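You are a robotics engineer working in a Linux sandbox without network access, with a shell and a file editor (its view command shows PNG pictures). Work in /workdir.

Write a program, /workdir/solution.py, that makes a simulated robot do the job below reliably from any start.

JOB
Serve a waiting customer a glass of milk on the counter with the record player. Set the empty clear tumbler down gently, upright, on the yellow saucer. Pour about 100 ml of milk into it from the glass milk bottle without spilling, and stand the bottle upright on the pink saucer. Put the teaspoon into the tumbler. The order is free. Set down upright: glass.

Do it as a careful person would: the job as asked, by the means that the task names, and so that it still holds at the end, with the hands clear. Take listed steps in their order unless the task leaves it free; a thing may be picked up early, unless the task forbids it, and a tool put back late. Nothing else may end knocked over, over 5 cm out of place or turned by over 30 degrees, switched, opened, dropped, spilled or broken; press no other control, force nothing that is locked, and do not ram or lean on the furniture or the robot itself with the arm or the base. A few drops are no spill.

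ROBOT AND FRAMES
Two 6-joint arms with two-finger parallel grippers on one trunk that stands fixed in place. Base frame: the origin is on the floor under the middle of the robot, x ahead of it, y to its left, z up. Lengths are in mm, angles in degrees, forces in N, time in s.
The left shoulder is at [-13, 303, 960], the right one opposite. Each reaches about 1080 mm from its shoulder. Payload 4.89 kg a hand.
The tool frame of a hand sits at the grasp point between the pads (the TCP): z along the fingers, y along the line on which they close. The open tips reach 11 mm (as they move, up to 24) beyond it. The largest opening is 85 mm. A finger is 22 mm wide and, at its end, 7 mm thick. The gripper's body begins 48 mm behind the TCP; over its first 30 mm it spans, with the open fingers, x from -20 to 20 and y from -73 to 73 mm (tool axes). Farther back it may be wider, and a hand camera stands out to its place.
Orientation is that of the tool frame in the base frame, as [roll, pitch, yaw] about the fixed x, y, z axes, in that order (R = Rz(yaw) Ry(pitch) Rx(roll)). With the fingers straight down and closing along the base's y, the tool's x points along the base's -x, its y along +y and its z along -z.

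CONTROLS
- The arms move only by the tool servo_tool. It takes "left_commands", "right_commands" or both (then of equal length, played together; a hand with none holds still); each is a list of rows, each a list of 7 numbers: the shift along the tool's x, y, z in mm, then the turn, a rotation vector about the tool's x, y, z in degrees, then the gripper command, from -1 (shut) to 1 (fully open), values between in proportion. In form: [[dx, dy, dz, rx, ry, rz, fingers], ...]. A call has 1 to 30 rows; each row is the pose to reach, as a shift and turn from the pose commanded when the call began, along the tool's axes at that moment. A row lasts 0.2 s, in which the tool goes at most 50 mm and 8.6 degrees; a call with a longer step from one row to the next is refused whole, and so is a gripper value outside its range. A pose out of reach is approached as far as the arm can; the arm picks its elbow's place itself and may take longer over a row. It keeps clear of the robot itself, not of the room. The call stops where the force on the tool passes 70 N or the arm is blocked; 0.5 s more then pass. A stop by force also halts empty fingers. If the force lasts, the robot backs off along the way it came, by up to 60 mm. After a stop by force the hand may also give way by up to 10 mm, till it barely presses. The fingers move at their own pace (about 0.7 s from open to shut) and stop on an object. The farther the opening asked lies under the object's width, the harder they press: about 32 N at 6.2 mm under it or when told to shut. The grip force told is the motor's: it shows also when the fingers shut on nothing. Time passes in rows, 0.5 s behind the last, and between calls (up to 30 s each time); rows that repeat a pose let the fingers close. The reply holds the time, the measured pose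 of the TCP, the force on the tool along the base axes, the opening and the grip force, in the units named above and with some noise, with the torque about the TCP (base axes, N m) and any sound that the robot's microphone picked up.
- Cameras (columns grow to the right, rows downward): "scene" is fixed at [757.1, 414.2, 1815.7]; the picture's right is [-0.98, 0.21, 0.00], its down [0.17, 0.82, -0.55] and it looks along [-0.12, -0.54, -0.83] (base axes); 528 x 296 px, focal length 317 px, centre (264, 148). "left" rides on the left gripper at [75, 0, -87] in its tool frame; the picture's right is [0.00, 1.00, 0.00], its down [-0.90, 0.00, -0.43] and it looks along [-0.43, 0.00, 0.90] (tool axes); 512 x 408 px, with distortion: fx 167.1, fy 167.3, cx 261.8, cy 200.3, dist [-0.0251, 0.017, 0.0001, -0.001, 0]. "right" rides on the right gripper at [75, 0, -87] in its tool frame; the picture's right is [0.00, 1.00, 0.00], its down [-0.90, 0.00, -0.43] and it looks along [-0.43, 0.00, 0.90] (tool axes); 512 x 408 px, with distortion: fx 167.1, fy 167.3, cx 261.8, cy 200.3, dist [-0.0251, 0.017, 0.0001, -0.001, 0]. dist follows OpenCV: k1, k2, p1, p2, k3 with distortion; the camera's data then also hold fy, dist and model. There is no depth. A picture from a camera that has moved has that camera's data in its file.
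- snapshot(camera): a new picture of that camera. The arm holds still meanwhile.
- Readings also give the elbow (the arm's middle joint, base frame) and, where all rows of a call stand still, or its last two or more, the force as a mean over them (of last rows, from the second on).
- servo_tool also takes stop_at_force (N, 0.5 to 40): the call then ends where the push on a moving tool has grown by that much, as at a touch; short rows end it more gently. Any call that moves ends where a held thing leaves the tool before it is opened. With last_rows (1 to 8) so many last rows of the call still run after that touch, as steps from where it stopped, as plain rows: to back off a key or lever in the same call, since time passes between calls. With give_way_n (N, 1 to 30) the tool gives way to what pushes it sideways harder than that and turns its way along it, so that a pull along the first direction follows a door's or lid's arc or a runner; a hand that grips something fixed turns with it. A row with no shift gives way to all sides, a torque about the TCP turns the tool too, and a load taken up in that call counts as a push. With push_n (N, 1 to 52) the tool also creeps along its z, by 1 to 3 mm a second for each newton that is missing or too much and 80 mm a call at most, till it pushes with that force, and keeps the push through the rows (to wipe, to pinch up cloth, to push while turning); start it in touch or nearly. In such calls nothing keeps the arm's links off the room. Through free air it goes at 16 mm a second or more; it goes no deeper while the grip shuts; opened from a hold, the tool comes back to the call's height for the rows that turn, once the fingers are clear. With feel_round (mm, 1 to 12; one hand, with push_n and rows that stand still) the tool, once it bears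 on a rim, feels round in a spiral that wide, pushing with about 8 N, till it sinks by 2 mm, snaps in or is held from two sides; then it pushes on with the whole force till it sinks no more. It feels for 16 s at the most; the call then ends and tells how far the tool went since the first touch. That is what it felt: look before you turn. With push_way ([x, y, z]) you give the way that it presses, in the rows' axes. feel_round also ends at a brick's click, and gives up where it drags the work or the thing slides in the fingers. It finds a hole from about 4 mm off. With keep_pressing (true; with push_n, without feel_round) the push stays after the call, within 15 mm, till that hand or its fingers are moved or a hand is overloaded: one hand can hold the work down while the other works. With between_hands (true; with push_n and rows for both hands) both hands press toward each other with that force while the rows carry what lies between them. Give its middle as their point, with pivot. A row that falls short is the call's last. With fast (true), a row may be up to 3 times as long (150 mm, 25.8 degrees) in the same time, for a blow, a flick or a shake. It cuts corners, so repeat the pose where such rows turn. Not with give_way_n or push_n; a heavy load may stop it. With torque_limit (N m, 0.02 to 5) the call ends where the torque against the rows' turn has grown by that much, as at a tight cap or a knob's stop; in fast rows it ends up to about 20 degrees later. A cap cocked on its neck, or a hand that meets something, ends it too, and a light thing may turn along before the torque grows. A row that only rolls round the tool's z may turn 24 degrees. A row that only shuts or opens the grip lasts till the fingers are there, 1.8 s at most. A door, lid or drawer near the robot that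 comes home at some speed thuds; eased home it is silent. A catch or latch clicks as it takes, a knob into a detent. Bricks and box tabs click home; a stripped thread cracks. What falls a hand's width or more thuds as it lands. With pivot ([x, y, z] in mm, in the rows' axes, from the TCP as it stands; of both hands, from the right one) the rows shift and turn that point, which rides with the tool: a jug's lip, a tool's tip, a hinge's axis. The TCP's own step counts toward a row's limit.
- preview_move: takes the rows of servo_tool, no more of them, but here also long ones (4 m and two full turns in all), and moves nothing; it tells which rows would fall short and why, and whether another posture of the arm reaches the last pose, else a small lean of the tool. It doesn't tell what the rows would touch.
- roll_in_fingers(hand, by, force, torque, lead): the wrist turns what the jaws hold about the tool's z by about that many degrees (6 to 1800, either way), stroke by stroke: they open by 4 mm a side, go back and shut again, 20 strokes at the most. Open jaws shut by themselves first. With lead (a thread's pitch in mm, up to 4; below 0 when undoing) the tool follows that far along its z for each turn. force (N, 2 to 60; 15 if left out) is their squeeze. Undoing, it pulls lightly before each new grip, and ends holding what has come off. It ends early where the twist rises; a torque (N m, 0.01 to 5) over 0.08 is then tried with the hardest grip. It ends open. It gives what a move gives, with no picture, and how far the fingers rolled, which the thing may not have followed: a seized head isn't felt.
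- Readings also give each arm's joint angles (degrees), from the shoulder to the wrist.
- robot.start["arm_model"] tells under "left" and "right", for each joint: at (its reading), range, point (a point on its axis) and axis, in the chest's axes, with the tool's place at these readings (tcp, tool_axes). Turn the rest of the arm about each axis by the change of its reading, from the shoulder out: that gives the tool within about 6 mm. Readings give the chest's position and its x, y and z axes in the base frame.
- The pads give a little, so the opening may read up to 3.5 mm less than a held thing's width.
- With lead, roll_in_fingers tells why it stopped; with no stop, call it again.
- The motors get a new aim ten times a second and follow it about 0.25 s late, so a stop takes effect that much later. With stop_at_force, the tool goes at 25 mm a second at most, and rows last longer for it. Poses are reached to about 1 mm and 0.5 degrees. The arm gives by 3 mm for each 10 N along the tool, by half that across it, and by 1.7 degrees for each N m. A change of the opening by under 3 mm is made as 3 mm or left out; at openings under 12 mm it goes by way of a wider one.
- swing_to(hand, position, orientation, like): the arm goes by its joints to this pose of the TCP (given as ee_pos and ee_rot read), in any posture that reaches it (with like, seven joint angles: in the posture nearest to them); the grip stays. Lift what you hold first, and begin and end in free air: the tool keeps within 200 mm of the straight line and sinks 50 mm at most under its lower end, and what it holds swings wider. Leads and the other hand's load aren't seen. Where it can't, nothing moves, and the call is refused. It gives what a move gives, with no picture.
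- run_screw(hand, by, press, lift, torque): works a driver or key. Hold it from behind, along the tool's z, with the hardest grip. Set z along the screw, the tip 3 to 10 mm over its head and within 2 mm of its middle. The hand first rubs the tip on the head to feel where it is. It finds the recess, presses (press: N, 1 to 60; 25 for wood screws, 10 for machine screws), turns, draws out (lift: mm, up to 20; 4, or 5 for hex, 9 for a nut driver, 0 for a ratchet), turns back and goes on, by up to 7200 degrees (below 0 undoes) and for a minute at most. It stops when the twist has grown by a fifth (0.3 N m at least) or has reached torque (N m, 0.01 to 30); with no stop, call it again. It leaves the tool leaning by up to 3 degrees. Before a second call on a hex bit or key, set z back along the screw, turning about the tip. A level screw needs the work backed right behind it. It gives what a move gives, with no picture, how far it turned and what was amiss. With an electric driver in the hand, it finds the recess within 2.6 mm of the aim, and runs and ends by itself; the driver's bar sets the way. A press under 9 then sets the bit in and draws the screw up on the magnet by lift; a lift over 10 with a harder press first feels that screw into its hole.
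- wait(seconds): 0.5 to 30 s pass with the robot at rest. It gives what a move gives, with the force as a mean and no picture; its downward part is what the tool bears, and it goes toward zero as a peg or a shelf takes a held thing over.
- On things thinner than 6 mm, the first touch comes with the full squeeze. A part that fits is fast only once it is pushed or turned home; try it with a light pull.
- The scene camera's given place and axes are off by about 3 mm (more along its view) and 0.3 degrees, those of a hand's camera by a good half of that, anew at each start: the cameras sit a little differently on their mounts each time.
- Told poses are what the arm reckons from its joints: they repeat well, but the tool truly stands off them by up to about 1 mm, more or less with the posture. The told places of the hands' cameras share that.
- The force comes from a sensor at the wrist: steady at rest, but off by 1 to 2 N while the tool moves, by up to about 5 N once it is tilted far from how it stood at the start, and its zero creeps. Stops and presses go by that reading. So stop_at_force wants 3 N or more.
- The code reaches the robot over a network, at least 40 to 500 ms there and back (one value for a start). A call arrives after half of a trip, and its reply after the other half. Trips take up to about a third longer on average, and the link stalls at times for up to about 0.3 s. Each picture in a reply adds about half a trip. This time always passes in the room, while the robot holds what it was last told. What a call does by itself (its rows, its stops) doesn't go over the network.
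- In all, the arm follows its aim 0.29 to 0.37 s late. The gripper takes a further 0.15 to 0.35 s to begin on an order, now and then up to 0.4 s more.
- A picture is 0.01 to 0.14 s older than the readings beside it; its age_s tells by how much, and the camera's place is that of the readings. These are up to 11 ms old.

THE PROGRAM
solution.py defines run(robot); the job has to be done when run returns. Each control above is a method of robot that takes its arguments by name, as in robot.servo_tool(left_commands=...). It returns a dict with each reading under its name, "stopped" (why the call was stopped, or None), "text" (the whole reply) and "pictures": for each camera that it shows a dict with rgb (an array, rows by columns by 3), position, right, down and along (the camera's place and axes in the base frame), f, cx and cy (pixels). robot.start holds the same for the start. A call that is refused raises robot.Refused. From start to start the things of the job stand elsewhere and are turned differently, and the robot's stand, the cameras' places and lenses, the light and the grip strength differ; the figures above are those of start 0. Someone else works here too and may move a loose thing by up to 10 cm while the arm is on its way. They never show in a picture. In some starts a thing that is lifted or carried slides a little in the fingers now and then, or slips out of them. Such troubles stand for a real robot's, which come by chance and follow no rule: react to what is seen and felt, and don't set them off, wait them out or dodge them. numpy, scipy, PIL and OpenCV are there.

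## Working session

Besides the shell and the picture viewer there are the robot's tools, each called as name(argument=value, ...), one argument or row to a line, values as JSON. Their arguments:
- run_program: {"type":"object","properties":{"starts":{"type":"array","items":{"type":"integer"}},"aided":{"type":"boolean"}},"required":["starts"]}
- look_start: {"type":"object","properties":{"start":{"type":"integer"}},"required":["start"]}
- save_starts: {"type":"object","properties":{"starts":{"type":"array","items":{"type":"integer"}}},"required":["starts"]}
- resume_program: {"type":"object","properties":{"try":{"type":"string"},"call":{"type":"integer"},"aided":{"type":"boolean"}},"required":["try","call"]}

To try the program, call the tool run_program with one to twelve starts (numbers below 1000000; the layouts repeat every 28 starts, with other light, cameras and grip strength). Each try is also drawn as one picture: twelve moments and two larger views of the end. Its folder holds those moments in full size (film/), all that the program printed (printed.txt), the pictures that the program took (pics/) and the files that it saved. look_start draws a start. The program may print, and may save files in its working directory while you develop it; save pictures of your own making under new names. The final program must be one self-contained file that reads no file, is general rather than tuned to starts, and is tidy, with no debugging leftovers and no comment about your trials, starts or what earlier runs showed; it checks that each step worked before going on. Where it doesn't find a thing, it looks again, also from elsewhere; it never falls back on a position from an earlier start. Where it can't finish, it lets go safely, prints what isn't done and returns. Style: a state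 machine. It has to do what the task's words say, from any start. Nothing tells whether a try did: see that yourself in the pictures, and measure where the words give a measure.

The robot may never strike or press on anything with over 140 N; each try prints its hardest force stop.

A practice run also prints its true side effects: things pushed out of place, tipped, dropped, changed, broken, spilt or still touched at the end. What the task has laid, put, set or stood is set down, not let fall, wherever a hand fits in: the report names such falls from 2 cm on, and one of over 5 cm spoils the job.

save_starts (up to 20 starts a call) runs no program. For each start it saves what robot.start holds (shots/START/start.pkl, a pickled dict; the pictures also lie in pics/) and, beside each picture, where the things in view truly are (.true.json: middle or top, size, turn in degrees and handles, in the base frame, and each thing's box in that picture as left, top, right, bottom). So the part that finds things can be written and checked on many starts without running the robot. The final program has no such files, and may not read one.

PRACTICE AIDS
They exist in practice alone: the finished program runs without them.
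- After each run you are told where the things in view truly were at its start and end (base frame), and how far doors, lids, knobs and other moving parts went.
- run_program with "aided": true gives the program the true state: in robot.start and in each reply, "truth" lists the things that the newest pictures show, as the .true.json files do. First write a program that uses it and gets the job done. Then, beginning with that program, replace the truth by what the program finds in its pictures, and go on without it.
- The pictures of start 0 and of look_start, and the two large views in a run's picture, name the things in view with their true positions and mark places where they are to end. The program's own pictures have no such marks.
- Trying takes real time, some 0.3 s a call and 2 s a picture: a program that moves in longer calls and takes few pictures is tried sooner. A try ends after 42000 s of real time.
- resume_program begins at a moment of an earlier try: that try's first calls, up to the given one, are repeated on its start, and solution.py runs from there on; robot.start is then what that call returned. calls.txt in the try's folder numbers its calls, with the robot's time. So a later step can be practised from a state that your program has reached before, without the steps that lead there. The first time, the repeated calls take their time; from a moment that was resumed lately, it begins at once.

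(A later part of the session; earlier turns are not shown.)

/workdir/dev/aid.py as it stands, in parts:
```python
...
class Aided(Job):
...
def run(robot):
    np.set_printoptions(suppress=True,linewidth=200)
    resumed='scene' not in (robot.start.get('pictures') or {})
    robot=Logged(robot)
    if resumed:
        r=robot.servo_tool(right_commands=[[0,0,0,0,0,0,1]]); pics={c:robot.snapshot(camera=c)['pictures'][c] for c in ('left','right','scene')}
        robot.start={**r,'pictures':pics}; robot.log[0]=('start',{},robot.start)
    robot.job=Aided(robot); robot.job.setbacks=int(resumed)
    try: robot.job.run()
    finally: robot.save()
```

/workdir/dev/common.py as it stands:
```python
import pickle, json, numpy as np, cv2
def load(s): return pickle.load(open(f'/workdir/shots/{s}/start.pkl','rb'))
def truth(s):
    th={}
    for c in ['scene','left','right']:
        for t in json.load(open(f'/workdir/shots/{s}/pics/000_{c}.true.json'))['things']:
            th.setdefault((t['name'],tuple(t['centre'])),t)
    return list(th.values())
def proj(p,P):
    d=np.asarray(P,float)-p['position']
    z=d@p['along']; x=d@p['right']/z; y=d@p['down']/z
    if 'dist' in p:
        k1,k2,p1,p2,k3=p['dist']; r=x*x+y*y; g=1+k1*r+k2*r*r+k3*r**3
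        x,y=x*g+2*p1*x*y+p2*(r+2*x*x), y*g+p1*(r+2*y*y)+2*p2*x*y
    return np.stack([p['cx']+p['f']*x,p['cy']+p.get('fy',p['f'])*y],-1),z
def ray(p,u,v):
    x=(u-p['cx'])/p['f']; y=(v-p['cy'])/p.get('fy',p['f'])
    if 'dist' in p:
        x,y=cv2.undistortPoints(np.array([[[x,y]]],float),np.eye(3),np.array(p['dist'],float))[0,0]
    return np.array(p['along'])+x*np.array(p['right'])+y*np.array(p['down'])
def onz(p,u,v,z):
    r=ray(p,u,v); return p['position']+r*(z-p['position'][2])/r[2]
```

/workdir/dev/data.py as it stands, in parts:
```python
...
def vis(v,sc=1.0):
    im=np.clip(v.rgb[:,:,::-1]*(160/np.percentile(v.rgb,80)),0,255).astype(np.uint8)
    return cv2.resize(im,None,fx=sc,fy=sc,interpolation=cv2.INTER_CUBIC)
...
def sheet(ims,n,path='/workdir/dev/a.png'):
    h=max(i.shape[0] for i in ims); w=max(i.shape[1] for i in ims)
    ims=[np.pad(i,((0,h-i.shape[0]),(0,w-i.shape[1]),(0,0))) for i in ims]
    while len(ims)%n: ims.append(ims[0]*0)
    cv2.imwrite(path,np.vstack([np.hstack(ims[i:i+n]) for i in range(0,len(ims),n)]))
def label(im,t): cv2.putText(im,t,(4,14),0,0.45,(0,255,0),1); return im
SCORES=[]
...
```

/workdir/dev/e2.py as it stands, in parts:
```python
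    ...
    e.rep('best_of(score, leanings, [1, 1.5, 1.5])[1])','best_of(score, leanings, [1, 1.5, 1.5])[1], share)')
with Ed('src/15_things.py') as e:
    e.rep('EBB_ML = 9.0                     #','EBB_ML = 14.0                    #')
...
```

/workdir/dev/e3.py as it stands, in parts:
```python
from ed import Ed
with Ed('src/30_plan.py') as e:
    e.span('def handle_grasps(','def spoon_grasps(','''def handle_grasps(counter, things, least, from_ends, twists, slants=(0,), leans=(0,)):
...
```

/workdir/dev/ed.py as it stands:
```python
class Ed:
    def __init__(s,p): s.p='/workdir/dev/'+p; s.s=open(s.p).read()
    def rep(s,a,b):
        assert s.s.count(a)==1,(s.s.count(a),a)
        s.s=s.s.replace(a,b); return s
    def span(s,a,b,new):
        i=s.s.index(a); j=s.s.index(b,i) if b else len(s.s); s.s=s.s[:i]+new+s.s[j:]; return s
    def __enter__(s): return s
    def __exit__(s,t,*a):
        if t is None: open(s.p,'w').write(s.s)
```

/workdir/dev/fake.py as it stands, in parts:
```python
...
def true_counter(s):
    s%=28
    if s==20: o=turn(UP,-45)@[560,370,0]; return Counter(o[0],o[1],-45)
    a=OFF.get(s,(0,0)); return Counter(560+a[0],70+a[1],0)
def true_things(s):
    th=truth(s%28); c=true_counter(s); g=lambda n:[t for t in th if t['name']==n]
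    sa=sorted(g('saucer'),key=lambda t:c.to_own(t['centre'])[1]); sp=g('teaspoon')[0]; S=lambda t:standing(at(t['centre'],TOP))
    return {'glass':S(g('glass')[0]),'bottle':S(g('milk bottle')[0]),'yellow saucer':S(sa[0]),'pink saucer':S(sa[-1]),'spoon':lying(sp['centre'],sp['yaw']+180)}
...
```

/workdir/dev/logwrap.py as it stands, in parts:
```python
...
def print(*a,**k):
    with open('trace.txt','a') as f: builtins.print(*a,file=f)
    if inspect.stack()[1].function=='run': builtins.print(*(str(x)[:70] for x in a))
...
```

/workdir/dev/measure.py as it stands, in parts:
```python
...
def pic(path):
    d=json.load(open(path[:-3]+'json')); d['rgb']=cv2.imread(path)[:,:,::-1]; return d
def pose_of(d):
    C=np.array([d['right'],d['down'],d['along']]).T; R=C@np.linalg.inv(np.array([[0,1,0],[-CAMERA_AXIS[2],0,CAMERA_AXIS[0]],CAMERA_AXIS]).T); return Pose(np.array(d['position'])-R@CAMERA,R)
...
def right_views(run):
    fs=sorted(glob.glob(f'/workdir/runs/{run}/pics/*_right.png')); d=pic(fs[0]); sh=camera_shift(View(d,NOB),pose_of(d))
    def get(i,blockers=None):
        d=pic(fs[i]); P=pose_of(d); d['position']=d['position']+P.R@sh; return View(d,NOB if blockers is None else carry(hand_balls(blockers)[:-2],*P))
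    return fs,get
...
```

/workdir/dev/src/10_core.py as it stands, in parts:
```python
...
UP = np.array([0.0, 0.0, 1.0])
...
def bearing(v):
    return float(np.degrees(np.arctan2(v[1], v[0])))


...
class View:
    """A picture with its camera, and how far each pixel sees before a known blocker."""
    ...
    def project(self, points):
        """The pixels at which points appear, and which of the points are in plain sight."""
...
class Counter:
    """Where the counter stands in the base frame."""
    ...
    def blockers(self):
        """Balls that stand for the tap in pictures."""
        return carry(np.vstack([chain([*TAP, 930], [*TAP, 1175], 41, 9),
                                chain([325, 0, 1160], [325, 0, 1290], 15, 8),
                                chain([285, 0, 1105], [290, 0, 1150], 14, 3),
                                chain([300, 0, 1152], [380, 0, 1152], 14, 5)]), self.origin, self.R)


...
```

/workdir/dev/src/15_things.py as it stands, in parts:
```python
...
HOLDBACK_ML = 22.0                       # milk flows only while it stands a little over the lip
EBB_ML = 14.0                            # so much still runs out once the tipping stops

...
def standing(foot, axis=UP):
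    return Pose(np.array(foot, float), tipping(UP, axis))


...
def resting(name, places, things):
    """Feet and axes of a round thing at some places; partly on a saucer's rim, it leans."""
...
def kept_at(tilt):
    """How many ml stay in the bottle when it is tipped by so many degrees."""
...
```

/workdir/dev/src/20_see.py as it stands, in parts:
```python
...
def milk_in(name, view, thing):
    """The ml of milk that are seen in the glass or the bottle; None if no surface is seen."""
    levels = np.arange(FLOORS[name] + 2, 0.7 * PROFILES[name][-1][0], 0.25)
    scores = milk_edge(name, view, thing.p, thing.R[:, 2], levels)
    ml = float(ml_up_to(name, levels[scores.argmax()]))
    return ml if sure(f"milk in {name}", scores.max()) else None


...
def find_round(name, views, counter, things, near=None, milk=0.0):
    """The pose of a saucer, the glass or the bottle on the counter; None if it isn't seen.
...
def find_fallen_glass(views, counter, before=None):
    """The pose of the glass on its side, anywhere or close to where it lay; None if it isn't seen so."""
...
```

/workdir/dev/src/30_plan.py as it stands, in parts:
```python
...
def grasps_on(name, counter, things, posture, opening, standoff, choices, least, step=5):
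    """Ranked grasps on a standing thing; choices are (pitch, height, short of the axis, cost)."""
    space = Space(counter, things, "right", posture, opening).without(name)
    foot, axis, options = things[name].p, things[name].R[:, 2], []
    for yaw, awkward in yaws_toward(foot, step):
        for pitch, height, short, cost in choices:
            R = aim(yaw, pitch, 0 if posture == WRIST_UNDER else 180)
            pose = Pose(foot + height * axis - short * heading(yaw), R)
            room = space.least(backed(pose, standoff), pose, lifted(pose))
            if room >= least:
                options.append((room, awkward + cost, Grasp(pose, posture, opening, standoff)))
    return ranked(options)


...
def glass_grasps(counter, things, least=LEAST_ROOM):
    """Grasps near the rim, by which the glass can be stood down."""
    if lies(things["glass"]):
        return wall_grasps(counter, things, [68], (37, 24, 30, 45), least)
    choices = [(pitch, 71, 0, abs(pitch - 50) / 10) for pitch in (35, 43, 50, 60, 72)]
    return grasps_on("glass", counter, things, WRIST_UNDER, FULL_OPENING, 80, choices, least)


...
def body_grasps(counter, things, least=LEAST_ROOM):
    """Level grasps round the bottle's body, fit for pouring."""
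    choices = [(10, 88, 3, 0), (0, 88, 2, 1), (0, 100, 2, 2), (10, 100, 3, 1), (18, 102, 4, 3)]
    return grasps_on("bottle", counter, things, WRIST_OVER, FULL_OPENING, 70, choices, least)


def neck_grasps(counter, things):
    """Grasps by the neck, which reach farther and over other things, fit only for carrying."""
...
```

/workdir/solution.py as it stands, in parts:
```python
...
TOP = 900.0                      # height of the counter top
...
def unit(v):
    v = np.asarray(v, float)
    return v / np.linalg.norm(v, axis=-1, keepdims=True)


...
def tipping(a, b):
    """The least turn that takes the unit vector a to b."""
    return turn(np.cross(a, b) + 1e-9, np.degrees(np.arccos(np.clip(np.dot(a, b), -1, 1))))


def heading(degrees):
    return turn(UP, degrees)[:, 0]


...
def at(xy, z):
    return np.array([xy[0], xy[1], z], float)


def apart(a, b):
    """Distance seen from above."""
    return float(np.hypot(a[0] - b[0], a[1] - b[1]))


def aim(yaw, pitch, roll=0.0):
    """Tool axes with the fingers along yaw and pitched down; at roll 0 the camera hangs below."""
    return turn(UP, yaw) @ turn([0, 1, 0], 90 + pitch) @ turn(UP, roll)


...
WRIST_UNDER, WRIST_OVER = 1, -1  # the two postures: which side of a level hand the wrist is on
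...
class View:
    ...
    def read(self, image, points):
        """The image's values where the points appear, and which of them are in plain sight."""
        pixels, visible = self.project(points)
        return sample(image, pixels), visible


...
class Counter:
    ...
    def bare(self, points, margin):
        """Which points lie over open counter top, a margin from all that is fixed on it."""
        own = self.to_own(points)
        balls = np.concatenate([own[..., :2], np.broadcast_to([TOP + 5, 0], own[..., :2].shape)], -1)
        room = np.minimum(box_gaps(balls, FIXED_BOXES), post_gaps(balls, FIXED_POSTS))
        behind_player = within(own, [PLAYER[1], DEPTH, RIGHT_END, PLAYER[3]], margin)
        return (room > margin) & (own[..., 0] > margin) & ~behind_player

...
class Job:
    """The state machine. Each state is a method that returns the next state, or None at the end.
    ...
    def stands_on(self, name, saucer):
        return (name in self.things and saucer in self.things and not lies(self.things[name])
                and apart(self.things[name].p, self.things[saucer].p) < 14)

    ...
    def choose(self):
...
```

View /workdir/dev/a.png

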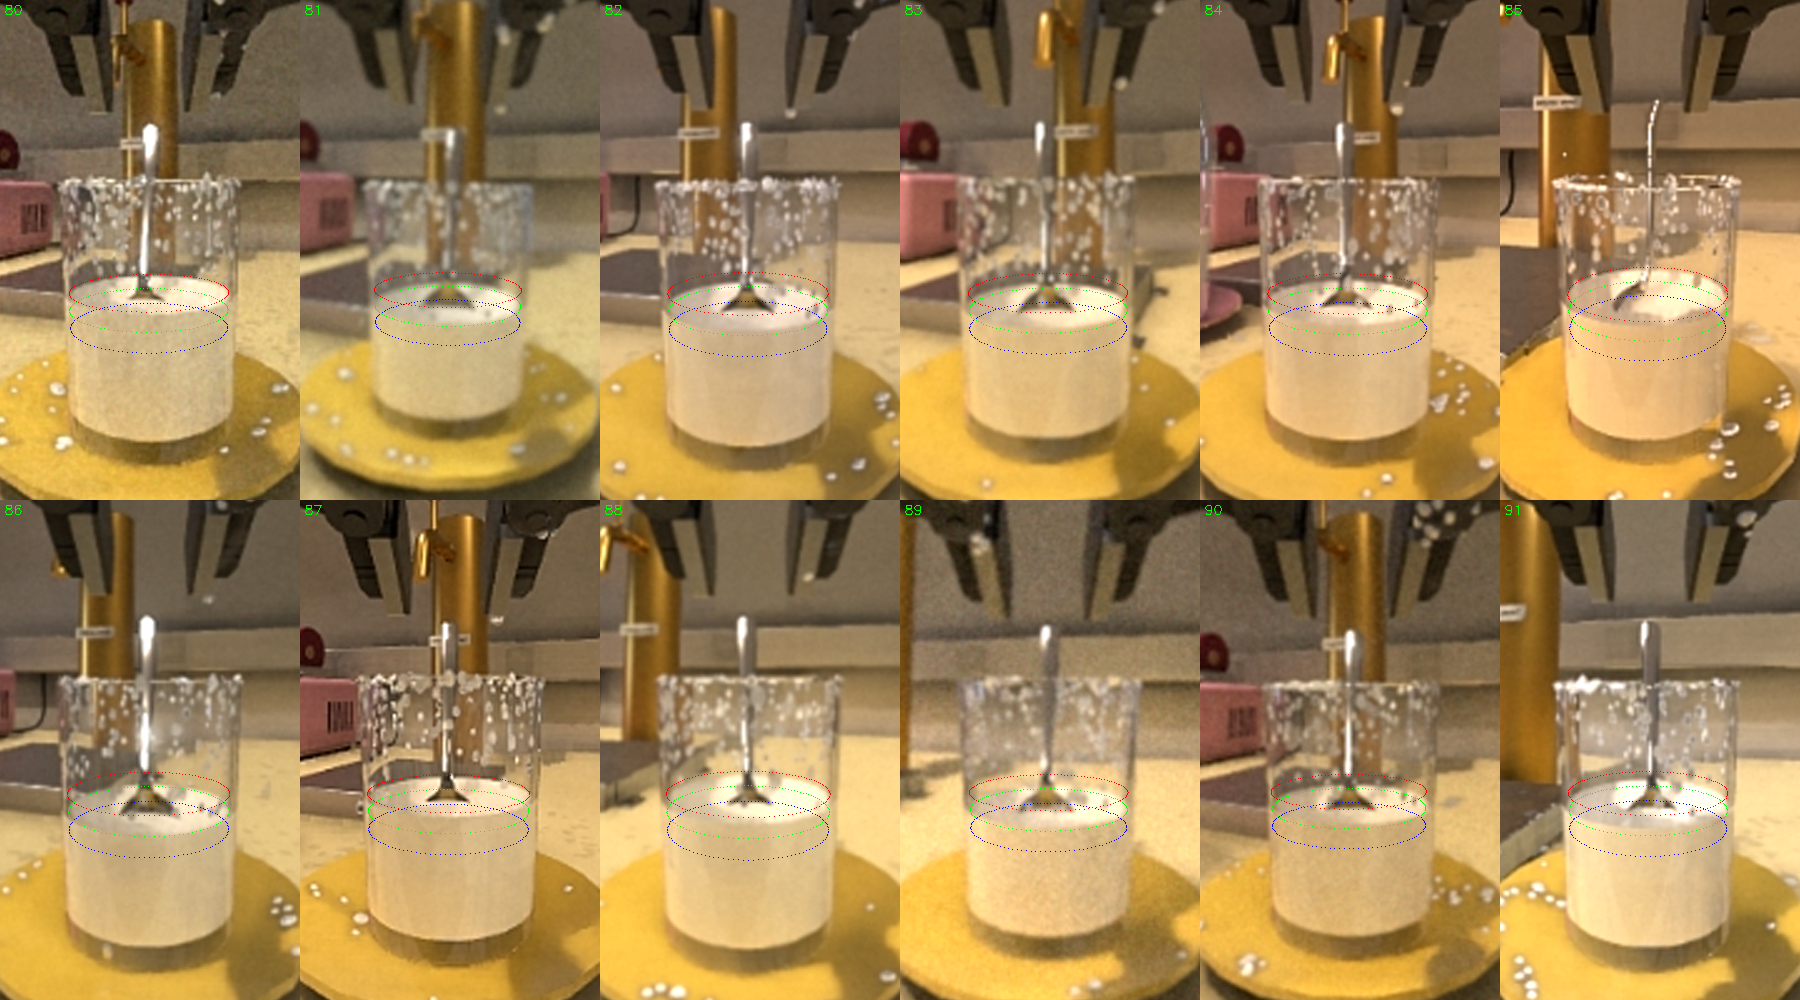

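```bash
cd /workdir/dev; export OMP_NUM_THREADS=1 OPENBLAS_NUM_THREADS=1; sed -n '/^def milk_in/,/^def search_area/p' src/20_see.py | head -48; cat > t_res.py <<'E'
from measure import *
from common import truth
import re
G={'030':'80,640,-95 81,696,-32 82,706,-115 83,730,-3 84,632,-44 85,757,-71 86,694,-90 87,645,-84 88,694,-142 89,724,-168 90,680,-1 91,804,-88'}
for run,gs in G.items():
  for a in gs.split():
    s,x,y=a.split(','); d=f'{run}_start{s}'; fs,get=right_views(d); g=standing([float(x),float(y),905]); P=[pose_of(json.load(open(f[:-3]+'json'))) for f in fs]
    ip=[i for i,p in enumerate(P) if abs(p.R[2,1])>.5]; up=P[ip[0]-1].R.T@UP; tl=[np.degrees(np.arccos((P[i].R@up)[2])) for i in ip]
    after=milk_in('glass',get(ip[-1]+1,80),g); m=milk_in('glass',get(-2),g)
    T=[float(l.split()[1]) for l in open(f'/workdir/runs/{d}/calls.txt') if 'snapshot' in l]; dt=np.diff(T); dt=np.median(dt[(dt>1)&(dt<3)])
    seen=[milk_in('glass',get(i,80),g) for i in ip[-7:]]
    print(s,'ml %.0f after %.0f'%(m,after or 0),'tilt %.1f..%.1f n %d'%(tl[1],tl[-1],len(ip)),'first est %.0f final est %.0f real %.0f'%(kept_at(tl[1])-44,kept_at(tl[-1])+100,kept_at(tl[-1])+m),'dt %.1f'%dt,[v and round(v) for v in seen])
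E
python t_res.py
```

```text
def milk_in(name, view, thing):
    """The ml of milk that are seen in the glass or the bottle; None if no surface is seen."""
    levels = np.arange(FLOORS[name] + 2, 0.7 * PROFILES[name][-1][0], 0.25)
    scores = milk_edge(name, view, thing.p, thing.R[:, 2], levels)
    ml = float(ml_up_to(name, levels[scores.argmax()]))
    return ml if sure(f"milk in {name}", scores.max()) else None


class Gauge:
    """Tells the ml in the glass and the bottle together, from the level that rises during a pour.

    That total stays the same, so each picture adds to the evidence of the earlier ones.
    """

    def __init__(self, total, known):
        self.total, self.known = total, known
        self.totals = np.arange(0, total + 70)
        self.evidence = np.zeros(len(self.totals))

    def update(self, view, glass, in_bottle):
        amounts = self.totals - in_bottle - EBB_ML
        edges = milk_edge("glass", view, glass.p, UP, level_of("glass", amounts))
        self.evidence = 0.75 * self.evidence + edges * (amounts > 20) * (amounts < 200)
        if sure("rising milk", self.evidence.max()):
            self.total, self.known = float(self.totals[self.evidence.argmax()]), True


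def likeness(name, view, feet, axes, milk=0.0):
    """How much the view looks like having a round thing at each pose: about 1 if so, 0 if not."""
    shape = Outline(name, view, feet, axes)
    if name in SAUCERS:
        rim = shape.points(np.linspace(-3, 3, 24), SAUCER_HEIGHT)
        return bluer(view, rim) * (1.8 if name == "pink saucer" else -1.8)
    if name == "glass":
        curves = [*shape.sides(8, 84, 7), shape.near_arc(GLASS_HEIGHT, 11, 1), shape.far_arc(GLASS_HEIGHT, 11, 1),
                  shape.near_arc(0, 7), shape.far_arc(FLOORS[name], 7, 2)]
        score = np.array([1.3, 1.3, 1.5, 1.5, 1, 1]) @ [lines(view, curve) for curve in curves]
        return score + 1.2 * milk_edge(name, view, feet, axes, level_of(name, milk), 32) if milk else score
    curves = [*shape.sides(5, 114, 8, 0.5), *shape.sides(124, 172, 6, 0.5),
              shape.far_arc(BOTTLE_HEIGHT, 8, 0.5), shape.near_arc(0, 8, 2)]
    return sum(0.3 * bluer(view, curve) + 0.6 * lines(view, curve) for curve in curves)


def bottle_foot(view, feet, axes):
    """How well the edges at the bottle's foot fit; they tell best how far away it stands."""
    shape = Outline("bottle", view, feet, axes)
    foot, floor = shape.near_arc(0, 12, 2), shape.near_arc(FLOORS["bottle"], 12, WALLS["bottle"])
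    return 3 * lines(view, foot) + bluer(view, foot) + 2 * lines(view, floor)
80 ml 112 after 113 tilt 77.3..84.5 n 14 first est 263 final est 275 real 286 dt 2.9 [None, None, None, None, None, None, 93]
81 ml 97 after 89 tilt 76.2..82.8 n 13 first est 284 final est 304 real 300 dt 2.9 [17, 21, None, None, None, None, None]
82 ml 100 after 100 tilt 74.3..81.0 n 14 first est 321 final est 338 real 338 dt 2.8 [None, None, None, None, 71, 77, None]
83 ml 98 after 97 tilt 76.6..83.8 n 14 first est 276 final est 286 real 284 dt 2.2 [None, None, None, None, None, None, None]
84 ml 104 after 105 tilt 75.4..81.7 n 14 first est 299 final est 324 real 329 dt 2.1 [None, None, None, 71, 74, None, 93]
85 ml 111 after 110 tilt 74.2..81.5 n 15 first est 323 final est 328 real 339 dt 2.3 [24, 36, None, 62, 71, None, 94]
86 ml 98 after 97 tilt 73.2..80.4 n 14 first est 341 final est 349 real 347 dt 2.3 [None, 31, None, None, 56, 79, 85]
87 ml 109 after 104 tilt 76.5..83.9 n 15 first est 279 final est 284 real 293 dt 2.4 [None, None, 49, 61, 68, None, None]
88 ml 107 after 108 tilt 77.9..85.1 n 15 first est 252 final est 264 real 271 dt 2.1 [None, None, None, None, None, None, None]
89 ml 98 after 96 tilt 77.9..84.3 n 13 first est 253 final est 278 real 276 dt 2.9 [None, None, None, None, 66, None, None]
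90 ml 99 after 100 tilt 74.9..82.0 n 14 first est 309 final est 319 real 318 dt 2.3 [None, None, None, None, None, 69, 81]
91 ml 102 after 100 tilt 77.7..84.7 n 14 first est 255 final est 270 real 272 dt 2.8 [None, None, None, 57, 61, 74, 85]
```

run_program(
  starts=[92,93,94,95,96,97,98,99],
)

```text
start 92: the program ran to its end; ended at 283 s after 144 calls; force stops 0; side effects: none; picture: runs/031_start92/film.png
truly, at the start (base frame, mm): glass middle [766.0, -255.0, 945.0], turned 47.0 degrees; saucer middle [786.0, -116.0, 907.0], turned -165.0 degrees; milk bottle middle [1040.0, 6.0, 987.0], turned -150.0 degrees; saucer middle [652.0, 142.0, 907.0], turned -167.0 degrees; teaspoon middle [637.0, -246.0, 907.0], turned 133.0 degrees; record player power switch middle [723.0, -365.0, 975.0], turned to -0.0 degrees (shut 0.0, open 50.0)
truly, at the end (base frame, mm): glass middle [786.0, -115.0, 950.0], turned 66.0 degrees; saucer middle [786.0, -116.0, 907.0], turned -165.0 degrees; milk bottle middle [653.0, 142.0, 994.0], turned -171.0 degrees; saucer middle [653.0, 142.0, 907.0], turned -168.0 degrees; teaspoon middle [799.0, -112.0, 972.0], turned -167.0 degrees; wine tap middle [885.0, 70.0, 1242.0], turned to 0.0 degrees (shut 0.0, open 55.0)
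truly, parts that move: record player power switch turns from 0 (shut) to 50 (open) degrees: -0 at the start, -0 to -0 on the way, -0 at the end; record platter turns from 0 (shut) to 360 (open) degrees: -0 at the start, -0 to -0 on the way, -0 at the end; record speed dial turns from 0 (shut) to 90 (open) degrees: 0 at the start, 0 to 0 on the way, 0 at the end; wine tap turns from 0 (shut) to 55 (open) degrees: 0 at the start, 0 to 0 on the way, 0 at the end; ribbon print button slides from 0 (shut) to 3 (open) mm: -0 at the start, -0 to -0 on the way, -0 at the end; wrapping fifth column first drawer slides from 0 (shut) to 408 (open) mm: 0 at the start, 0 to 0 on the way, 0 at the end; ribbon printer power switch turns from 0 (shut) to 50 (open) degrees: -0 at the start, -0 to -0 on the way, -0 at the end; tag pad button slides from 0 (shut) to 3 (open) mm: -0 at the start, -0 to -0 on the way, -0 at the end
Served, with 110 ml of milk.

start 93: the program ran to its end; ended at 214 s after 117 calls; force stops 0; side effects: none; picture: runs/031_start93/film.png
truly, at the start (base frame, mm): glass middle [803.0, -158.0, 945.0], turned 130.0 degrees; saucer middle [664.0, -168.0, 907.0], turned 76.0 degrees; milk bottle middle [983.0, -171.0, 987.0], turned 39.0 degrees; saucer middle [678.0, 101.0, 907.0], turned 49.0 degrees; teaspoon middle [629.0, -345.0, 907.0], turned -91.0 degrees
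truly, at the end (base frame, mm): glass middle [662.0, -167.0, 950.0], turned 133.0 degrees; saucer middle [664.0, -168.0, 907.0], turned 76.0 degrees; milk bottle middle [674.0, 99.0, 995.0], turned 34.0 degrees; saucer middle [677.0, 100.0, 907.0], turned 46.0 degrees; teaspoon middle [675.0, -164.0, 972.0], turned -168.0 degrees; record player power switch middle [723.0, -365.0, 975.0], turned to -0.0 degrees (shut 0.0, open 50.0); wine tap middle [885.0, 70.0, 1242.0], turned to 0.0 degrees (shut 0.0, open 55.0)
truly, parts that move: record player power switch turns from 0 (shut) to 50 (open) degrees: -0 at the start, -0 to -0 on the way, -0 at the end; record platter turns from 0 (shut) to 360 (open) degrees: -0 at the start, -0 to -0 on the way, -0 at the end; record speed dial turns from 0 (shut) to 90 (open) degrees: 0 at the start, 0 to 0 on the way, 0 at the end; wine tap turns from 0 (shut) to 55 (open) degrees: 0 at the start, 0 to 0 on the way, 0 at the end; ribbon print button slides from 0 (shut) to 3 (open) mm: -0 at the start, -0 to -0 on the way, -0 at the end; ribbon printer power switch turns from 0 (shut) to 50 (open) degrees: -0 at the start, -0 to -0 on the way, -0 at the end; tag pad button slides from 0 (shut) to 3 (open) mm: -0 at the start, -0 to -0 on the way, -0 at the end; wrapping fifth column first drawer slides from 0 (shut) to 408 (open) mm: 0 at the start, 0 to 0 on the way, 0 at the end
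Served, with 104 ml of milk.

start 94: the program ran to its end; ended at 241 s after 121 calls; force stops 0; side effects: none; picture: runs/031_start94/film.png
truly, at the start (base frame, mm): glass middle [855.0, -140.0, 945.0], turned -96.0 degrees; saucer middle [676.0, -72.0, 907.0], turned -70.0 degrees; milk bottle middle [975.0, -179.0, 987.0], turned -122.0 degrees; saucer middle [662.0, 130.0, 907.0], turned -120.0 degrees; teaspoon middle [623.0, -278.0, 907.0], turned -66.0 degrees; wine tap middle [885.0, 70.0, 1242.0], turned to 0.0 degrees (shut 0.0, open 55.0)
truly, at the end (base frame, mm): glass middle [675.0, -72.0, 950.0], turned -90.0 degrees; saucer middle [676.0, -72.0, 907.0], turned -69.0 degrees; milk bottle middle [661.0, 130.0, 994.0], turned -93.0 degrees; saucer middle [662.0, 130.0, 907.0], turned -120.0 degrees; teaspoon middle [688.0, -69.0, 972.0], turned -162.0 degrees; record player power switch middle [723.0, -365.0, 975.0], turned to -0.0 degrees (shut 0.0, open 50.0); wine tap middle [885.0, 70.0, 1242.0], turned to 0.0 degrees (shut 0.0, open 55.0)
truly, parts that move: wine tap turns from 0 (shut) to 55 (open) degrees: 0 at the start, 0 to 0 on the way, 0 at the end; record player power switch turns from 0 (shut) to 50 (open) degrees: -0 at the start, -0 to -0 on the way, -0 at the end; record platter turns from 0 (shut) to 360 (open) degrees: -0 at the start, -0 to -0 on the way, -0 at the end; record speed dial turns from 0 (shut) to 90 (open) degrees: 0 at the start, 0 to 0 on the way, 0 at the end; ribbon print button slides from 0 (shut) to 3 (open) mm: -0 at the start, -0 to -0 on the way, -0 at the end; wrapping fifth column first drawer slides from 0 (shut) to 408 (open) mm: 0 at the start, 0 to 0 on the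 way, 0 at the end; ribbon printer power switch turns from 0 (shut) to 50 (open) degrees: -0 at the start, -0 to -0 on the way, -0 at the end; tag pad button slides from 0 (shut) to 3 (open) mm: -0 at the start, -0 to -0 on the way, -0 at the end
Served, with 102 ml of milk.

start 95: the program ran to its end; ended at 392 s after 201 calls; force stops 0; side effects: none; picture: runs/031_start95/film.png
truly, at the start (base frame, mm): glass middle [998.0, -178.0, 945.0], turned 23.0 degrees; saucer middle [648.0, 14.0, 907.0], turned -100.0 degrees; milk bottle middle [847.0, -20.0, 987.0], turned -34.0 degrees; saucer middle [643.0, 216.0, 907.0], turned 141.0 degrees; teaspoon middle [655.0, -139.0, 907.0], turned 110.0 degrees
truly, at the end (base frame, mm): glass middle [649.0, 14.0, 950.0], turned 48.0 degrees; saucer middle [648.0, 14.0, 907.0], turned -100.0 degrees; milk bottle middle [643.0, 216.0, 994.0], turned -36.0 degrees; saucer middle [643.0, 216.0, 907.0], turned 141.0 degrees; teaspoon middle [663.0, 20.0, 971.0], turned -153.0 degrees; wine tap middle [885.0, 120.0, 1242.0], turned to 0.0 degrees (shut 0.0, open 55.0)
truly, parts that move: record player power switch turns from 0 (shut) to 50 (open) degrees: -0 at the start, -0 to -0 on the way, -0 at the end; record platter turns from 0 (shut) to 360 (open) degrees: -0 at the start, -0 to -0 on the way, -0 at the end; record speed dial turns from 0 (shut) to 90 (open) degrees: 0 at the start, 0 to 0 on the way, 0 at the end; wine tap turns from 0 (shut) to 55 (open) degrees: 0 at the start, 0 to 0 on the way, 0 at the end; ribbon print button slides from 0 (shut) to 3 (open) mm: -0 at the start, -0 to -0 on the way, -0 at the end; tone arm turns from 0 (shut) to 41 (open) degrees: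 0 at the start, 0 to 0 on the way, 0 at the end; ribbon printer power switch turns from 0 (shut) to 50 (open) degrees: -0 at the start, -0 to -0 on the way, -0 at the end; tag pad button slides from 0 (shut) to 3 (open) mm: -0 at the start, -0 to -0 on the way, -0 at the end
take_bottle: the bottle has slid in the fingers
take_spoon: a move was stopped: stopped in row 5 (right hand): the held thing left the tool; the commanded pose is now the measured one
take_spoon: a move was stopped: stopped in row 13 (right hand): the held thing left the tool; the commanded pose is now the measured one
Served, with 103 ml of milk.

start 96: the program ran to its end; ended at 613 s after 264 calls; force stops 0; side effects: none; picture: runs/031_start96/film.png
truly, at the start (base frame, mm): glass middle [777.0, -278.0, 945.0], turned 68.0 degrees; saucer middle [806.0, -128.0, 907.0], turned -91.0 degrees; milk bottle middle [1020.0, -202.0, 987.0], turned -57.0 degrees; saucer middle [668.0, -76.0, 907.0], turned -90.0 degrees; teaspoon middle [670.0, -350.0, 907.0], turned -73.0 degrees
truly, at the end (base frame, mm): glass middle [798.0, -120.0, 950.0], turned 119.0 degrees; saucer middle [800.0, -122.0, 907.0], turned -80.0 degrees; milk bottle middle [668.0, -76.0, 994.0], turned -40.0 degrees; saucer middle [668.0, -76.0, 907.0], turned -90.0 degrees; teaspoon middle [810.0, -111.0, 974.0], turned -120.0 degrees; record player power switch middle [773.0, -415.0, 975.0], turned to -0.0 degrees (shut 0.0, open 50.0); wine tap middle [935.0, 20.0, 1242.0], turned to 0.0 degrees (shut 0.0, open 55.0)
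truly, parts that move: record player power switch turns from 0 (shut) to 50 (open) degrees: -0 at the start, -0 to -0 on the way, -0 at the end; record platter turns from 0 (shut) to 360 (open) degrees: -0 at the start, -0 to -0 on the way, -0 at the end; record speed dial turns from 0 (shut) to 90 (open) degrees: 0 at the start, 0 to 0 on the way, 0 at the end; wine tap turns from 0 (shut) to 55 (open) degrees: 0 at the start, 0 to 0 on the way, 0 at the end; ribbon print button slides from 0 (shut) to 3 (open) mm: -0 at the start, -0 to -0 on the way, -0 at the end; wrapping fifth column first drawer slides from 0 (shut) to 408 (open) mm: 0 at the start, 0 to 0 on the way, 0 at the end; tone arm turns from 0 (shut) to 41 (open) degrees: 0 at the start, 0 to 0 on the way, 0 at the end
place_glass: a move was stopped: stopped in row 11 (right hand): the held thing left the tool; the commanded pose is now the measured one
take_glass: the glass isn't in the hand
take_glass: the glass isn't in the hand
take_glass: the glass isn't in the hand
take_glass: the glass has slid in the fingers
take_spoon: the spoon isn't in the hand
Served, with 100 ml of milk.

start 97: the program ran to its end; ended at 220 s after 117 calls; force stops 0; side effects: none; picture: runs/031_start97/film.png
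truly, at the start (base frame, mm): glass middle [683.0, -265.0, 945.0], turned 101.0 degrees; saucer middle [733.0, -80.0, 907.0], turned -105.0 degrees; milk bottle middle [932.0, -245.0, 987.0], turned 119.0 degrees; saucer middle [699.0, 176.0, 907.0], turned 5.0 degrees; teaspoon middle [581.0, -117.0, 907.0], turned -84.0 degrees
truly, at the end (base frame, mm): glass middle [734.0, -80.0, 950.0], turned 143.0 degrees; saucer middle [733.0, -80.0, 907.0], turned -105.0 degrees; milk bottle middle [699.0, 176.0, 994.0], turned 150.0 degrees; saucer middle [699.0, 176.0, 907.0], turned 5.0 degrees; teaspoon middle [747.0, -76.0, 972.0], turned -163.0 degrees; wine tap middle [885.0, 70.0, 1242.0], turned to 0.0 degrees (shut 0.0, open 55.0); record player power switch middle [723.0, -365.0, 975.0], turned to -0.0 degrees (shut 0.0, open 50.0)
truly, parts that move: record player power switch turns from 0 (shut) to 50 (open) degrees: -0 at the start, -0 to -0 on the way, -0 at the end; record platter turns from 0 (shut) to 360 (open) degrees: -0 at the start, -0 to -0 on the way, -0 at the end; record speed dial turns from 0 (shut) to 90 (open) degrees: 0 at the start, 0 to 0 on the way, 0 at the end; wine tap turns from 0 (shut) to 55 (open) degrees: 0 at the start, 0 to 0 on the way, 0 at the end; ribbon print button slides from 0 (shut) to 3 (open) mm: -0 at the start, -0 to -0 on the way, -0 at the end; wrapping fifth column first drawer slides from 0 (shut) to 408 (open) mm: 0 at the start, 0 to 0 on the way, 0 at the end; ribbon printer power switch turns from 0 (shut) to 50 (open) degrees: -0 at the start, -0 to -0 on the way, -0 at the end; tag pad button slides from 0 (shut) to 3 (open) mm: -0 at the start, -0 to -0 on the way, -0 at the end
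Served, with 99 ml of milk.

start 98: the program ran to its end; ended at 256 s after 140 calls; force stops 0; side effects: none; picture: runs/031_start98/film.png
truly, at the start (base frame, mm): glass middle [935.0, -111.0, 945.0], turned 88.0 degrees; saucer middle [640.0, -49.0, 907.0], turned -29.0 degrees; milk bottle middle [828.0, -79.0, 987.0], turned 171.0 degrees; saucer middle [630.0, 145.0, 907.0], turned 26.0 degrees; teaspoon middle [681.0, -266.0, 907.0], turned 168.0 degrees
truly, at the end (base frame, mm): glass middle [640.0, -51.0, 950.0], turned 91.0 degrees; saucer middle [640.0, -49.0, 907.0], turned -29.0 degrees; milk bottle middle [630.0, 145.0, 994.0], turned 171.0 degrees; saucer middle [630.0, 145.0, 907.0], turned 26.0 degrees; teaspoon middle [654.0, -46.0, 975.0], turned -137.0 degrees; record player power switch middle [723.0, -365.0, 975.0], turned to -0.0 degrees (shut 0.0, open 50.0); wine tap middle [885.0, 70.0, 1242.0], turned to 0.0 degrees (shut 0.0, open 55.0)
truly, parts that move: record player power switch turns from 0 (shut) to 50 (open) degrees: -0 at the start, -0 to -0 on the way, -0 at the end; record platter turns from 0 (shut) to 360 (open) degrees: -0 at the start, -0 to -0 on the way, -0 at the end; record speed dial turns from 0 (shut) to 90 (open) degrees: 0 at the start, 0 to 0 on the way, 0 at the end; wine tap turns from 0 (shut) to 55 (open) degrees: 0 at the start, 0 to 0 on the way, 0 at the end; ribbon print button slides from 0 (shut) to 3 (open) mm: -0 at the start, -0 to -0 on the way, -0 at the end; ribbon printer power switch turns from 0 (shut) to 50 (open) degrees: -0 at the start, -0 to -0 on the way, -0 at the end; tag pad button slides from 0 (shut) to 3 (open) mm: -0 at the start, -0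 to -0 on the way, -0 at the end; wrapping fifth column first drawer slides from 0 (shut) to 408 (open) mm: 0 at the start, 0 to 0 on the way, 0 at the end
take_spoon: the spoon isn't in the hand
Served, with 105 ml of milk.

start 99: the program ran to its end; ended at 213 s after 120 calls; force stops 0; side effects: none; picture: runs/031_start99/film.png
truly, at the start (base frame, mm): glass middle [829.0, -266.0, 945.0], turned 166.0 degrees; saucer middle [633.0, -13.0, 907.0], turned 174.0 degrees; milk bottle middle [810.0, -119.0, 987.0], turned -15.0 degrees; saucer middle [637.0, 152.0, 907.0], turned -39.0 degrees; teaspoon middle [686.0, -226.0, 907.0], turned -104.0 degrees; record player power switch middle [723.0, -365.0, 975.0], turned to -0.0 degrees (shut 0.0, open 50.0)
truly, at the end (base frame, mm): glass middle [634.0, -14.0, 950.0], turned -176.0 degrees; saucer middle [633.0, -13.0, 907.0], turned 174.0 degrees; milk bottle middle [633.0, 147.0, 996.0], turned 8.0 degrees; saucer middle [637.0, 152.0, 907.0], turned -39.0 degrees; teaspoon middle [646.0, -8.0, 972.0], turned -157.0 degrees; wine tap middle [885.0, 70.0, 1242.0], turned to 0.0 degrees (shut 0.0, open 55.0); record player power switch middle [723.0, -365.0, 975.0], turned to -0.0 degrees (shut 0.0, open 50.0)
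truly, parts that move: record player power switch turns from 0 (shut) to 50 (open) degrees: -0 at the start, -0 to -0 on the way, -0 at the end; record platter turns from 0 (shut) to 360 (open) degrees: -0 at the start, -0 to -0 on the way, -0 at the end; record speed dial turns from 0 (shut) to 90 (open) degrees: 0 at the start, 0 to 0 on the way, 0 at the end; wine tap turns from 0 (shut) to 55 (open) degrees: 0 at the start, 0 to 0 on the way, 0 at the end; ribbon print button slides from 0 (shut) to 3 (open) mm: -0 at the start, -0 to -0 on the way, -0 at the end; wrapping fifth column first drawer slides from 0 (shut) to 408 (open) mm: 0 at the start, 0 to 0 on the way, 0 at the end; ribbon printer power switch turns from 0 (shut) to 50 (open) degrees: -0 at the start, -0 to -0 on the way, -0 at the end; tag pad button slides from 0 (shut) to 3 (open) mm: -0 at the start, -0 to -0 on the way, -0 at the end
Served, with 107 ml of milk.
```

```bash
cd /workdir/dev; export OMP_NUM_THREADS=1 OPENBLAS_NUM_THREADS=1; cmp ../solution.py final_030.py && echo same; python measure.py 031 92,786,-115 93,662,-167 94,675,-72 95,649,14 96,798,-120 97,734,-80 98,640,-51 99,634,-14; ls ../runs/031_start96/pics | grep "png" | tr '\n' ' ' | sed 's/\.png//g; s/_right/r/g; s/_left/l/g; s/_scene/s/g'; echo; ls ../runs/031_start99/pics | grep png | tr '\n' ' ' | sed 's/\.png//g; s/_right/r/g; s/_left/l/g; s/_scene/s/g'
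```

```text
same
92 [(108, 0.52), (113, 0.49)]
93 [(103, 0.53), (109, 0.53)]
94 [(100, 0.49), (107, 0.47)]
95 [(105, 0.54), (112, 0.53)]
96 [(95, 0.52), (100, 0.49)]
97 [(97, 0.45), (102, 0.49)]
98 [(106, 0.56), (110, 0.51)]
99 [(113, 0.52), (118, 0.5)]
000l 000r 000s 005r 008r 010r 013r 014l 015s 019r 026r 035r 038r 041r 043r 044l 045s 049r 051r 063r 066r 068r 071r 072l 073s 077r 079r 090r 093r 095r 097r 099l 100s 104r 114r 117r 119r 121r 122l 123s 127r 129r 131r 135r 141r 144r 157r 160r 162r 164r 165l 166s 170r 175r 178r 179l 180s 186r 187l 188s 193r 199r 201r 203r 207r 209r 211r 213r 215r 217r 219r 222r 224r 226r 228r 230r 237r 239r 240l 241s 247r 248l 249s 256r 269r 271r 273r 276r 277l 278s 284r 292r 294r 300r 
000l 000r 000s 005r 007r 009r 012r 013l 014s 018r 024r 027r 028l 029s 036r 037l 038s 044r 050r 053r 056r 059r 062r 064r 066r 069r 071r 073r 076r 078r 080r 083r 085r 087r 095r 098r 099l 100s 102r 103l 104s 111r 112l 113s 122r 131r 133r 139r 
```

View /workdir/runs/031_start96/film.png

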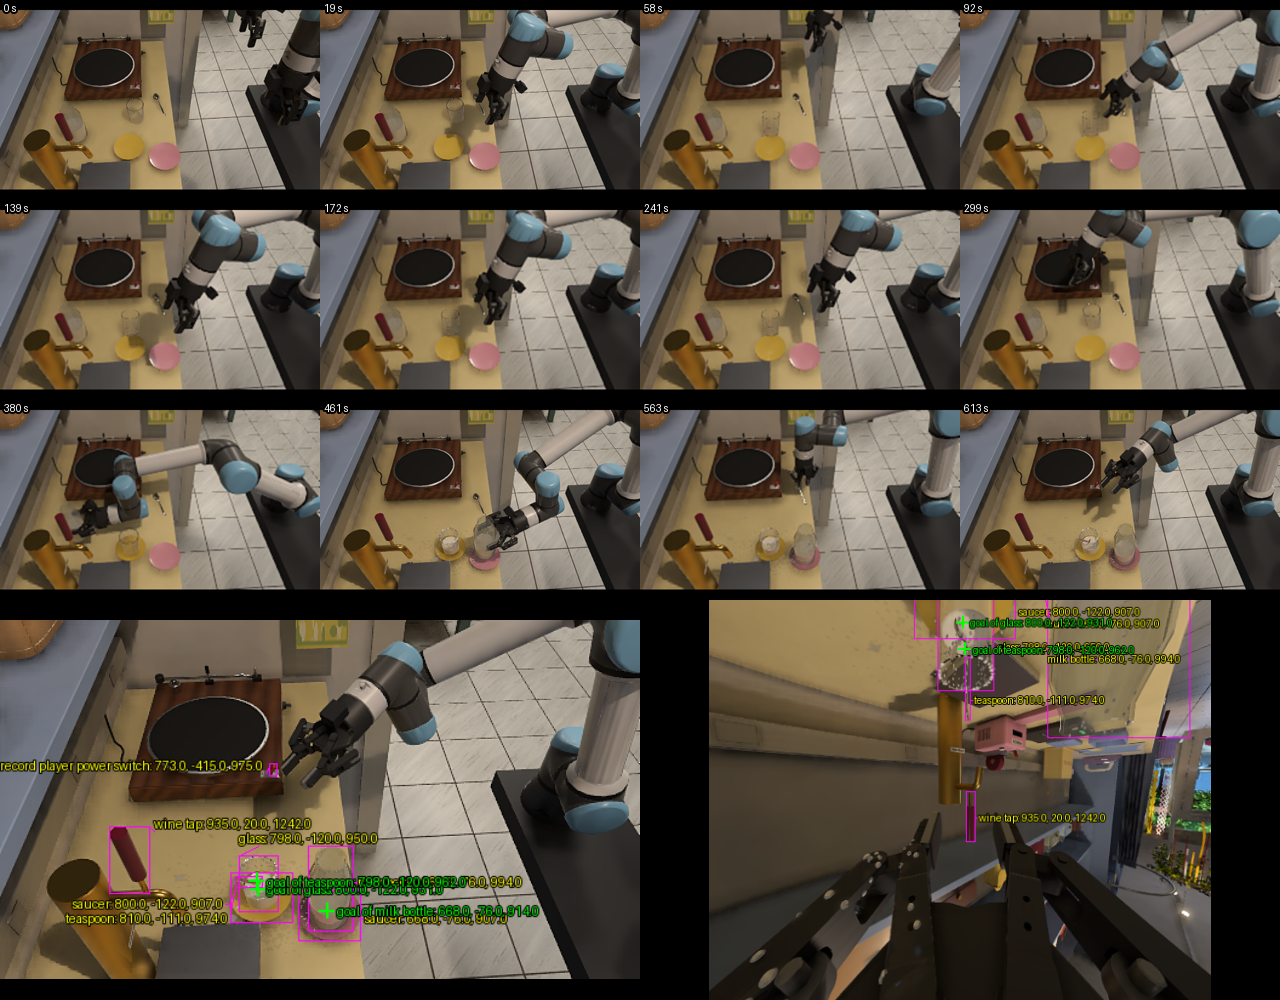

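```bash
cd /workdir/dev; export OMP_NUM_THREADS=1 OPENBLAS_NUM_THREADS=1; cat > t_96.py <<'E'
from measure import *
fs,get=right_views('031_start96'); ix={int(f.split('/')[-1][:3]):i for i,f in enumerate(fs)}
c=Counter(610,20,0); th={'yellow saucer':standing([800,-122,900]),'pink saucer':standing([668,-76,900]),'bottle':standing([1020,-202,900])}
def other(n,cam): return View(pic(f'/workdir/runs/031_start96/pics/{n:03d}_{cam}.png'),c.blockers())
S=[((35,38,41,43),44),((63,66,68,71),72),((90,93,95,97),99),((114,117,119,121),122),((157,160,162,164),165)]
if __name__=='__main__':
  for rs,l in S:
    V=[get(ix[n],85) for n in rs]+[other(l,'left'),other(l+1,'scene')]
    f=find_fallen_glass(V,c); a=SCORES[-1]; g=find_round('glass',V,c,th); print(rs,'fallen %.2f'%a,f and (f.p.round(),round(bearing(f.R[:,2]))),'standing %.2f'%SCORES[-1],g and g.p.round())
  ims=[]
  for n in (43,51,79,104,131,135,141,170):
    v=get(ix[n]); P=pose_of(pic(fs[ix[n]])); print(n,P.p.round(),P.R[:,2].round(2)); im=vis(v,1.5); u=(v.project(np.array([[790,-235,935.]]))[0][0]*1.5).astype(int) if n not in(135,141) else np.array([392,300])
    ims.append(label(np.pad(im,((300,300),(300,300),(0,0)))[u[1]+140:u[1]+460,u[0]+140:u[0]+460].copy(),str(n)))
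  sheet(ims,4)
E
python t_96.py
```

```text
(35, 38, 41, 43) fallen 0.90 None standing 2.02 [ 794. -193.  911.]
(63, 66, 68, 71) fallen 0.92 None standing 1.94 [ 795. -194.  911.]
(90, 93, 95, 97) fallen 0.94 None standing 1.58 [ 795. -198.  910.]
(114, 117, 119, 121) fallen 0.98 None standing 1.97 [ 795. -197.  910.]
(157, 160, 162, 164) fallen 0.89 None standing 1.97 [ 788. -250.  900.]
43 [ 632. -120. 1181.] [ 0.36  0.1  -0.93]
51 [ 736. -224. 1039.] [ 0.65  0.06 -0.76]
79 [ 737. -226. 1040.] [ 0.64  0.05 -0.76]
104 [ 742. -225. 1039.] [ 0.64  0.08 -0.77]
131 [ 738. -226. 1039.] [ 0.65  0.06 -0.76]
135 [ 744. -228. 1039.] [ 0.64  0.07 -0.77]
141 [ 787. -225. 1007.] [ 0.64  0.08 -0.77]
170 [ 736. -252. 1032.] [ 0.64  0.04 -0.77]
```

View /workdir/dev/a.png

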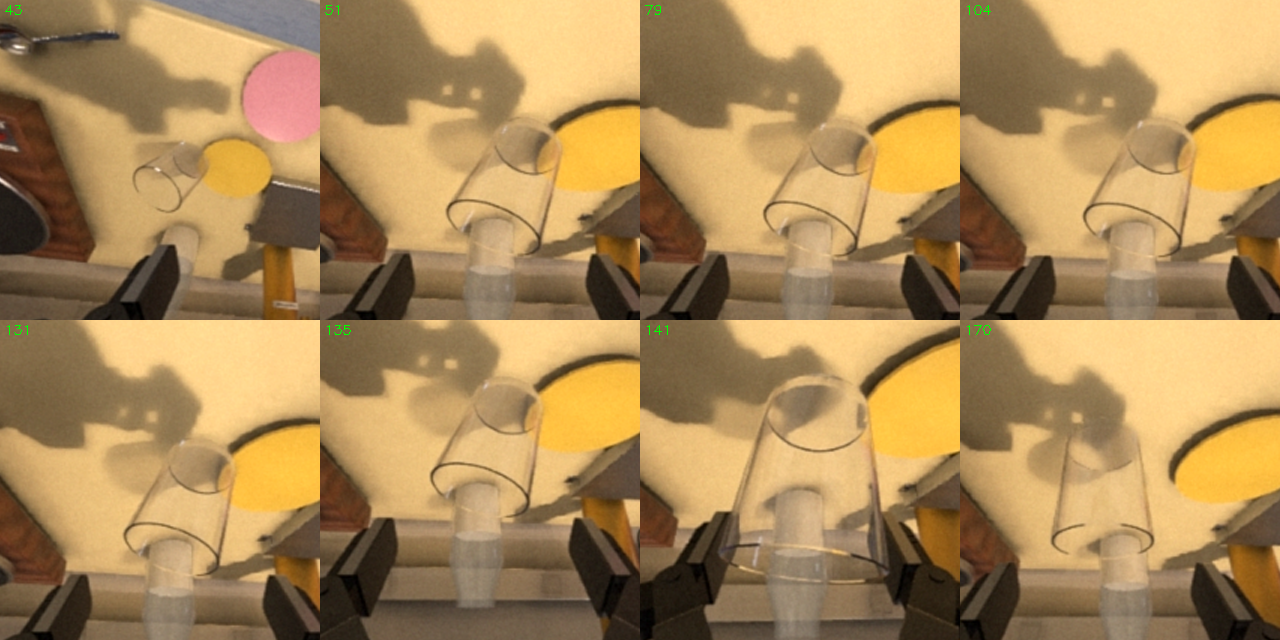

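```bash
cd /workdir/dev; export OMP_NUM_THREADS=1 OPENBLAS_NUM_THREADS=1; cat > e10.py <<'E'
from ed import Ed
with Ed('src/30_plan.py') as e:
    e.rep('''    """Ranked grasps on a standing thing; choices are (pitch, height, short of the axis, cost)."""
''','''    """Ranked grasps on a standing thing; choices are (pitch, height, short of the axis, cost).

    The fingers close square to its axis, also where it leans on a saucer's rim.
    """
''')
    e.rep('''            R = aim(yaw, pitch, 0 if posture == WRIST_UNDER else 180)
''','''            R = aim(yaw, pitch, 0 if posture == WRIST_UNDER else 180)
            R = tipping(R[:, 1], unit(R[:, 1] - R[:, 1] @ axis * axis)) @ R
''')
with Ed('src/15_things.py') as e:
    e.rep('EBB_ML = 14.0','EBB_ML = 16.0')
E
python e10.py; cat src/*.py logwrap.py aid.py > ../solution.py; sed -i "s/^    robot=Logged(robot)$/    robot=Logged(robot); print('opening',robot.start['right_grip_width'],robot.start['right_grasp_force'])/" ../solution.py; sed -n 38,52p ../runs/031_start96/calls.txt | tr '\n' ';'
cat > t_lean.py <<'E'
exec(open('fake.py').read().replace("if __name__=='__main__':","if 0:"))
from collections import Counter as C
res=C()
for s in range(0,28,2):
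    c=true_counter(s)
    for name,sa,d in (('glass','yellow saucer',72),('bottle','pink saucer',25),('bottle','pink saucer',75)):
        for a in range(0,360,60):
            t=true_things(s)
            if name=='bottle': t['glass']=standing(at(t['yellow saucer'].p,TOP+5))
            p=t[sa].p+d*heading(a)
            if not c.bare(p,45) or min(apart(p,t[k].p) for k in t if k not in(name,sa,'spoon'))<105: continue
            f,ax=resting(name,p[None,:2],t); t[name]=standing(f[0],ax[0])
            g=glass_grasps(c,t) if name=='glass' else body_grasps(c,t,11) or neck_grasps(c,t)
            res[name,d,bool(g)]+=1
print(res)
E
echo; python t_lean.py
```

```text
38 89.6 s snapshot;39 91.7 s servo_tool;40 92.1 s snapshot;41 94.2 s servo_tool;42 98.6 s servo_tool;43 101.0 s servo_tool;44 102.6 s servo_tool;45 104.9 s servo_tool;46 107.0 s servo_tool;47 108.3 s servo_tool;48 110.4 s servo_tool;49 110.8 s snapshot;50 113.5 s servo_tool;51 113.9 s snapshot;52 116.3 s servo_tool;
Counter({('bottle', 25, True): 80, ('glass', 72, True): 52, ('bottle', 75, True): 44, ('glass', 72, False): 1})
```

```bash
cd /workdir/dev; sed -i "s/r=robot.servo_tool(right_commands=\[\[0,0,0,0,0,0,1\]\]);/robot.servo_tool(right_commands=[[0,0,0,0,0,0,1]]); r=robot.servo_tool(right_commands=[[0,0,-15*k,0,0,0,1] for k in range(1,16)]);/" ../solution.py; cat >> ../solution.py <<'E'
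Aided.choose=lambda s: None if s.stands_on('glass','yellow saucer') else Job.choose(s)
E
grep -c "15\*k" ../solution.py
```

```text
1
```

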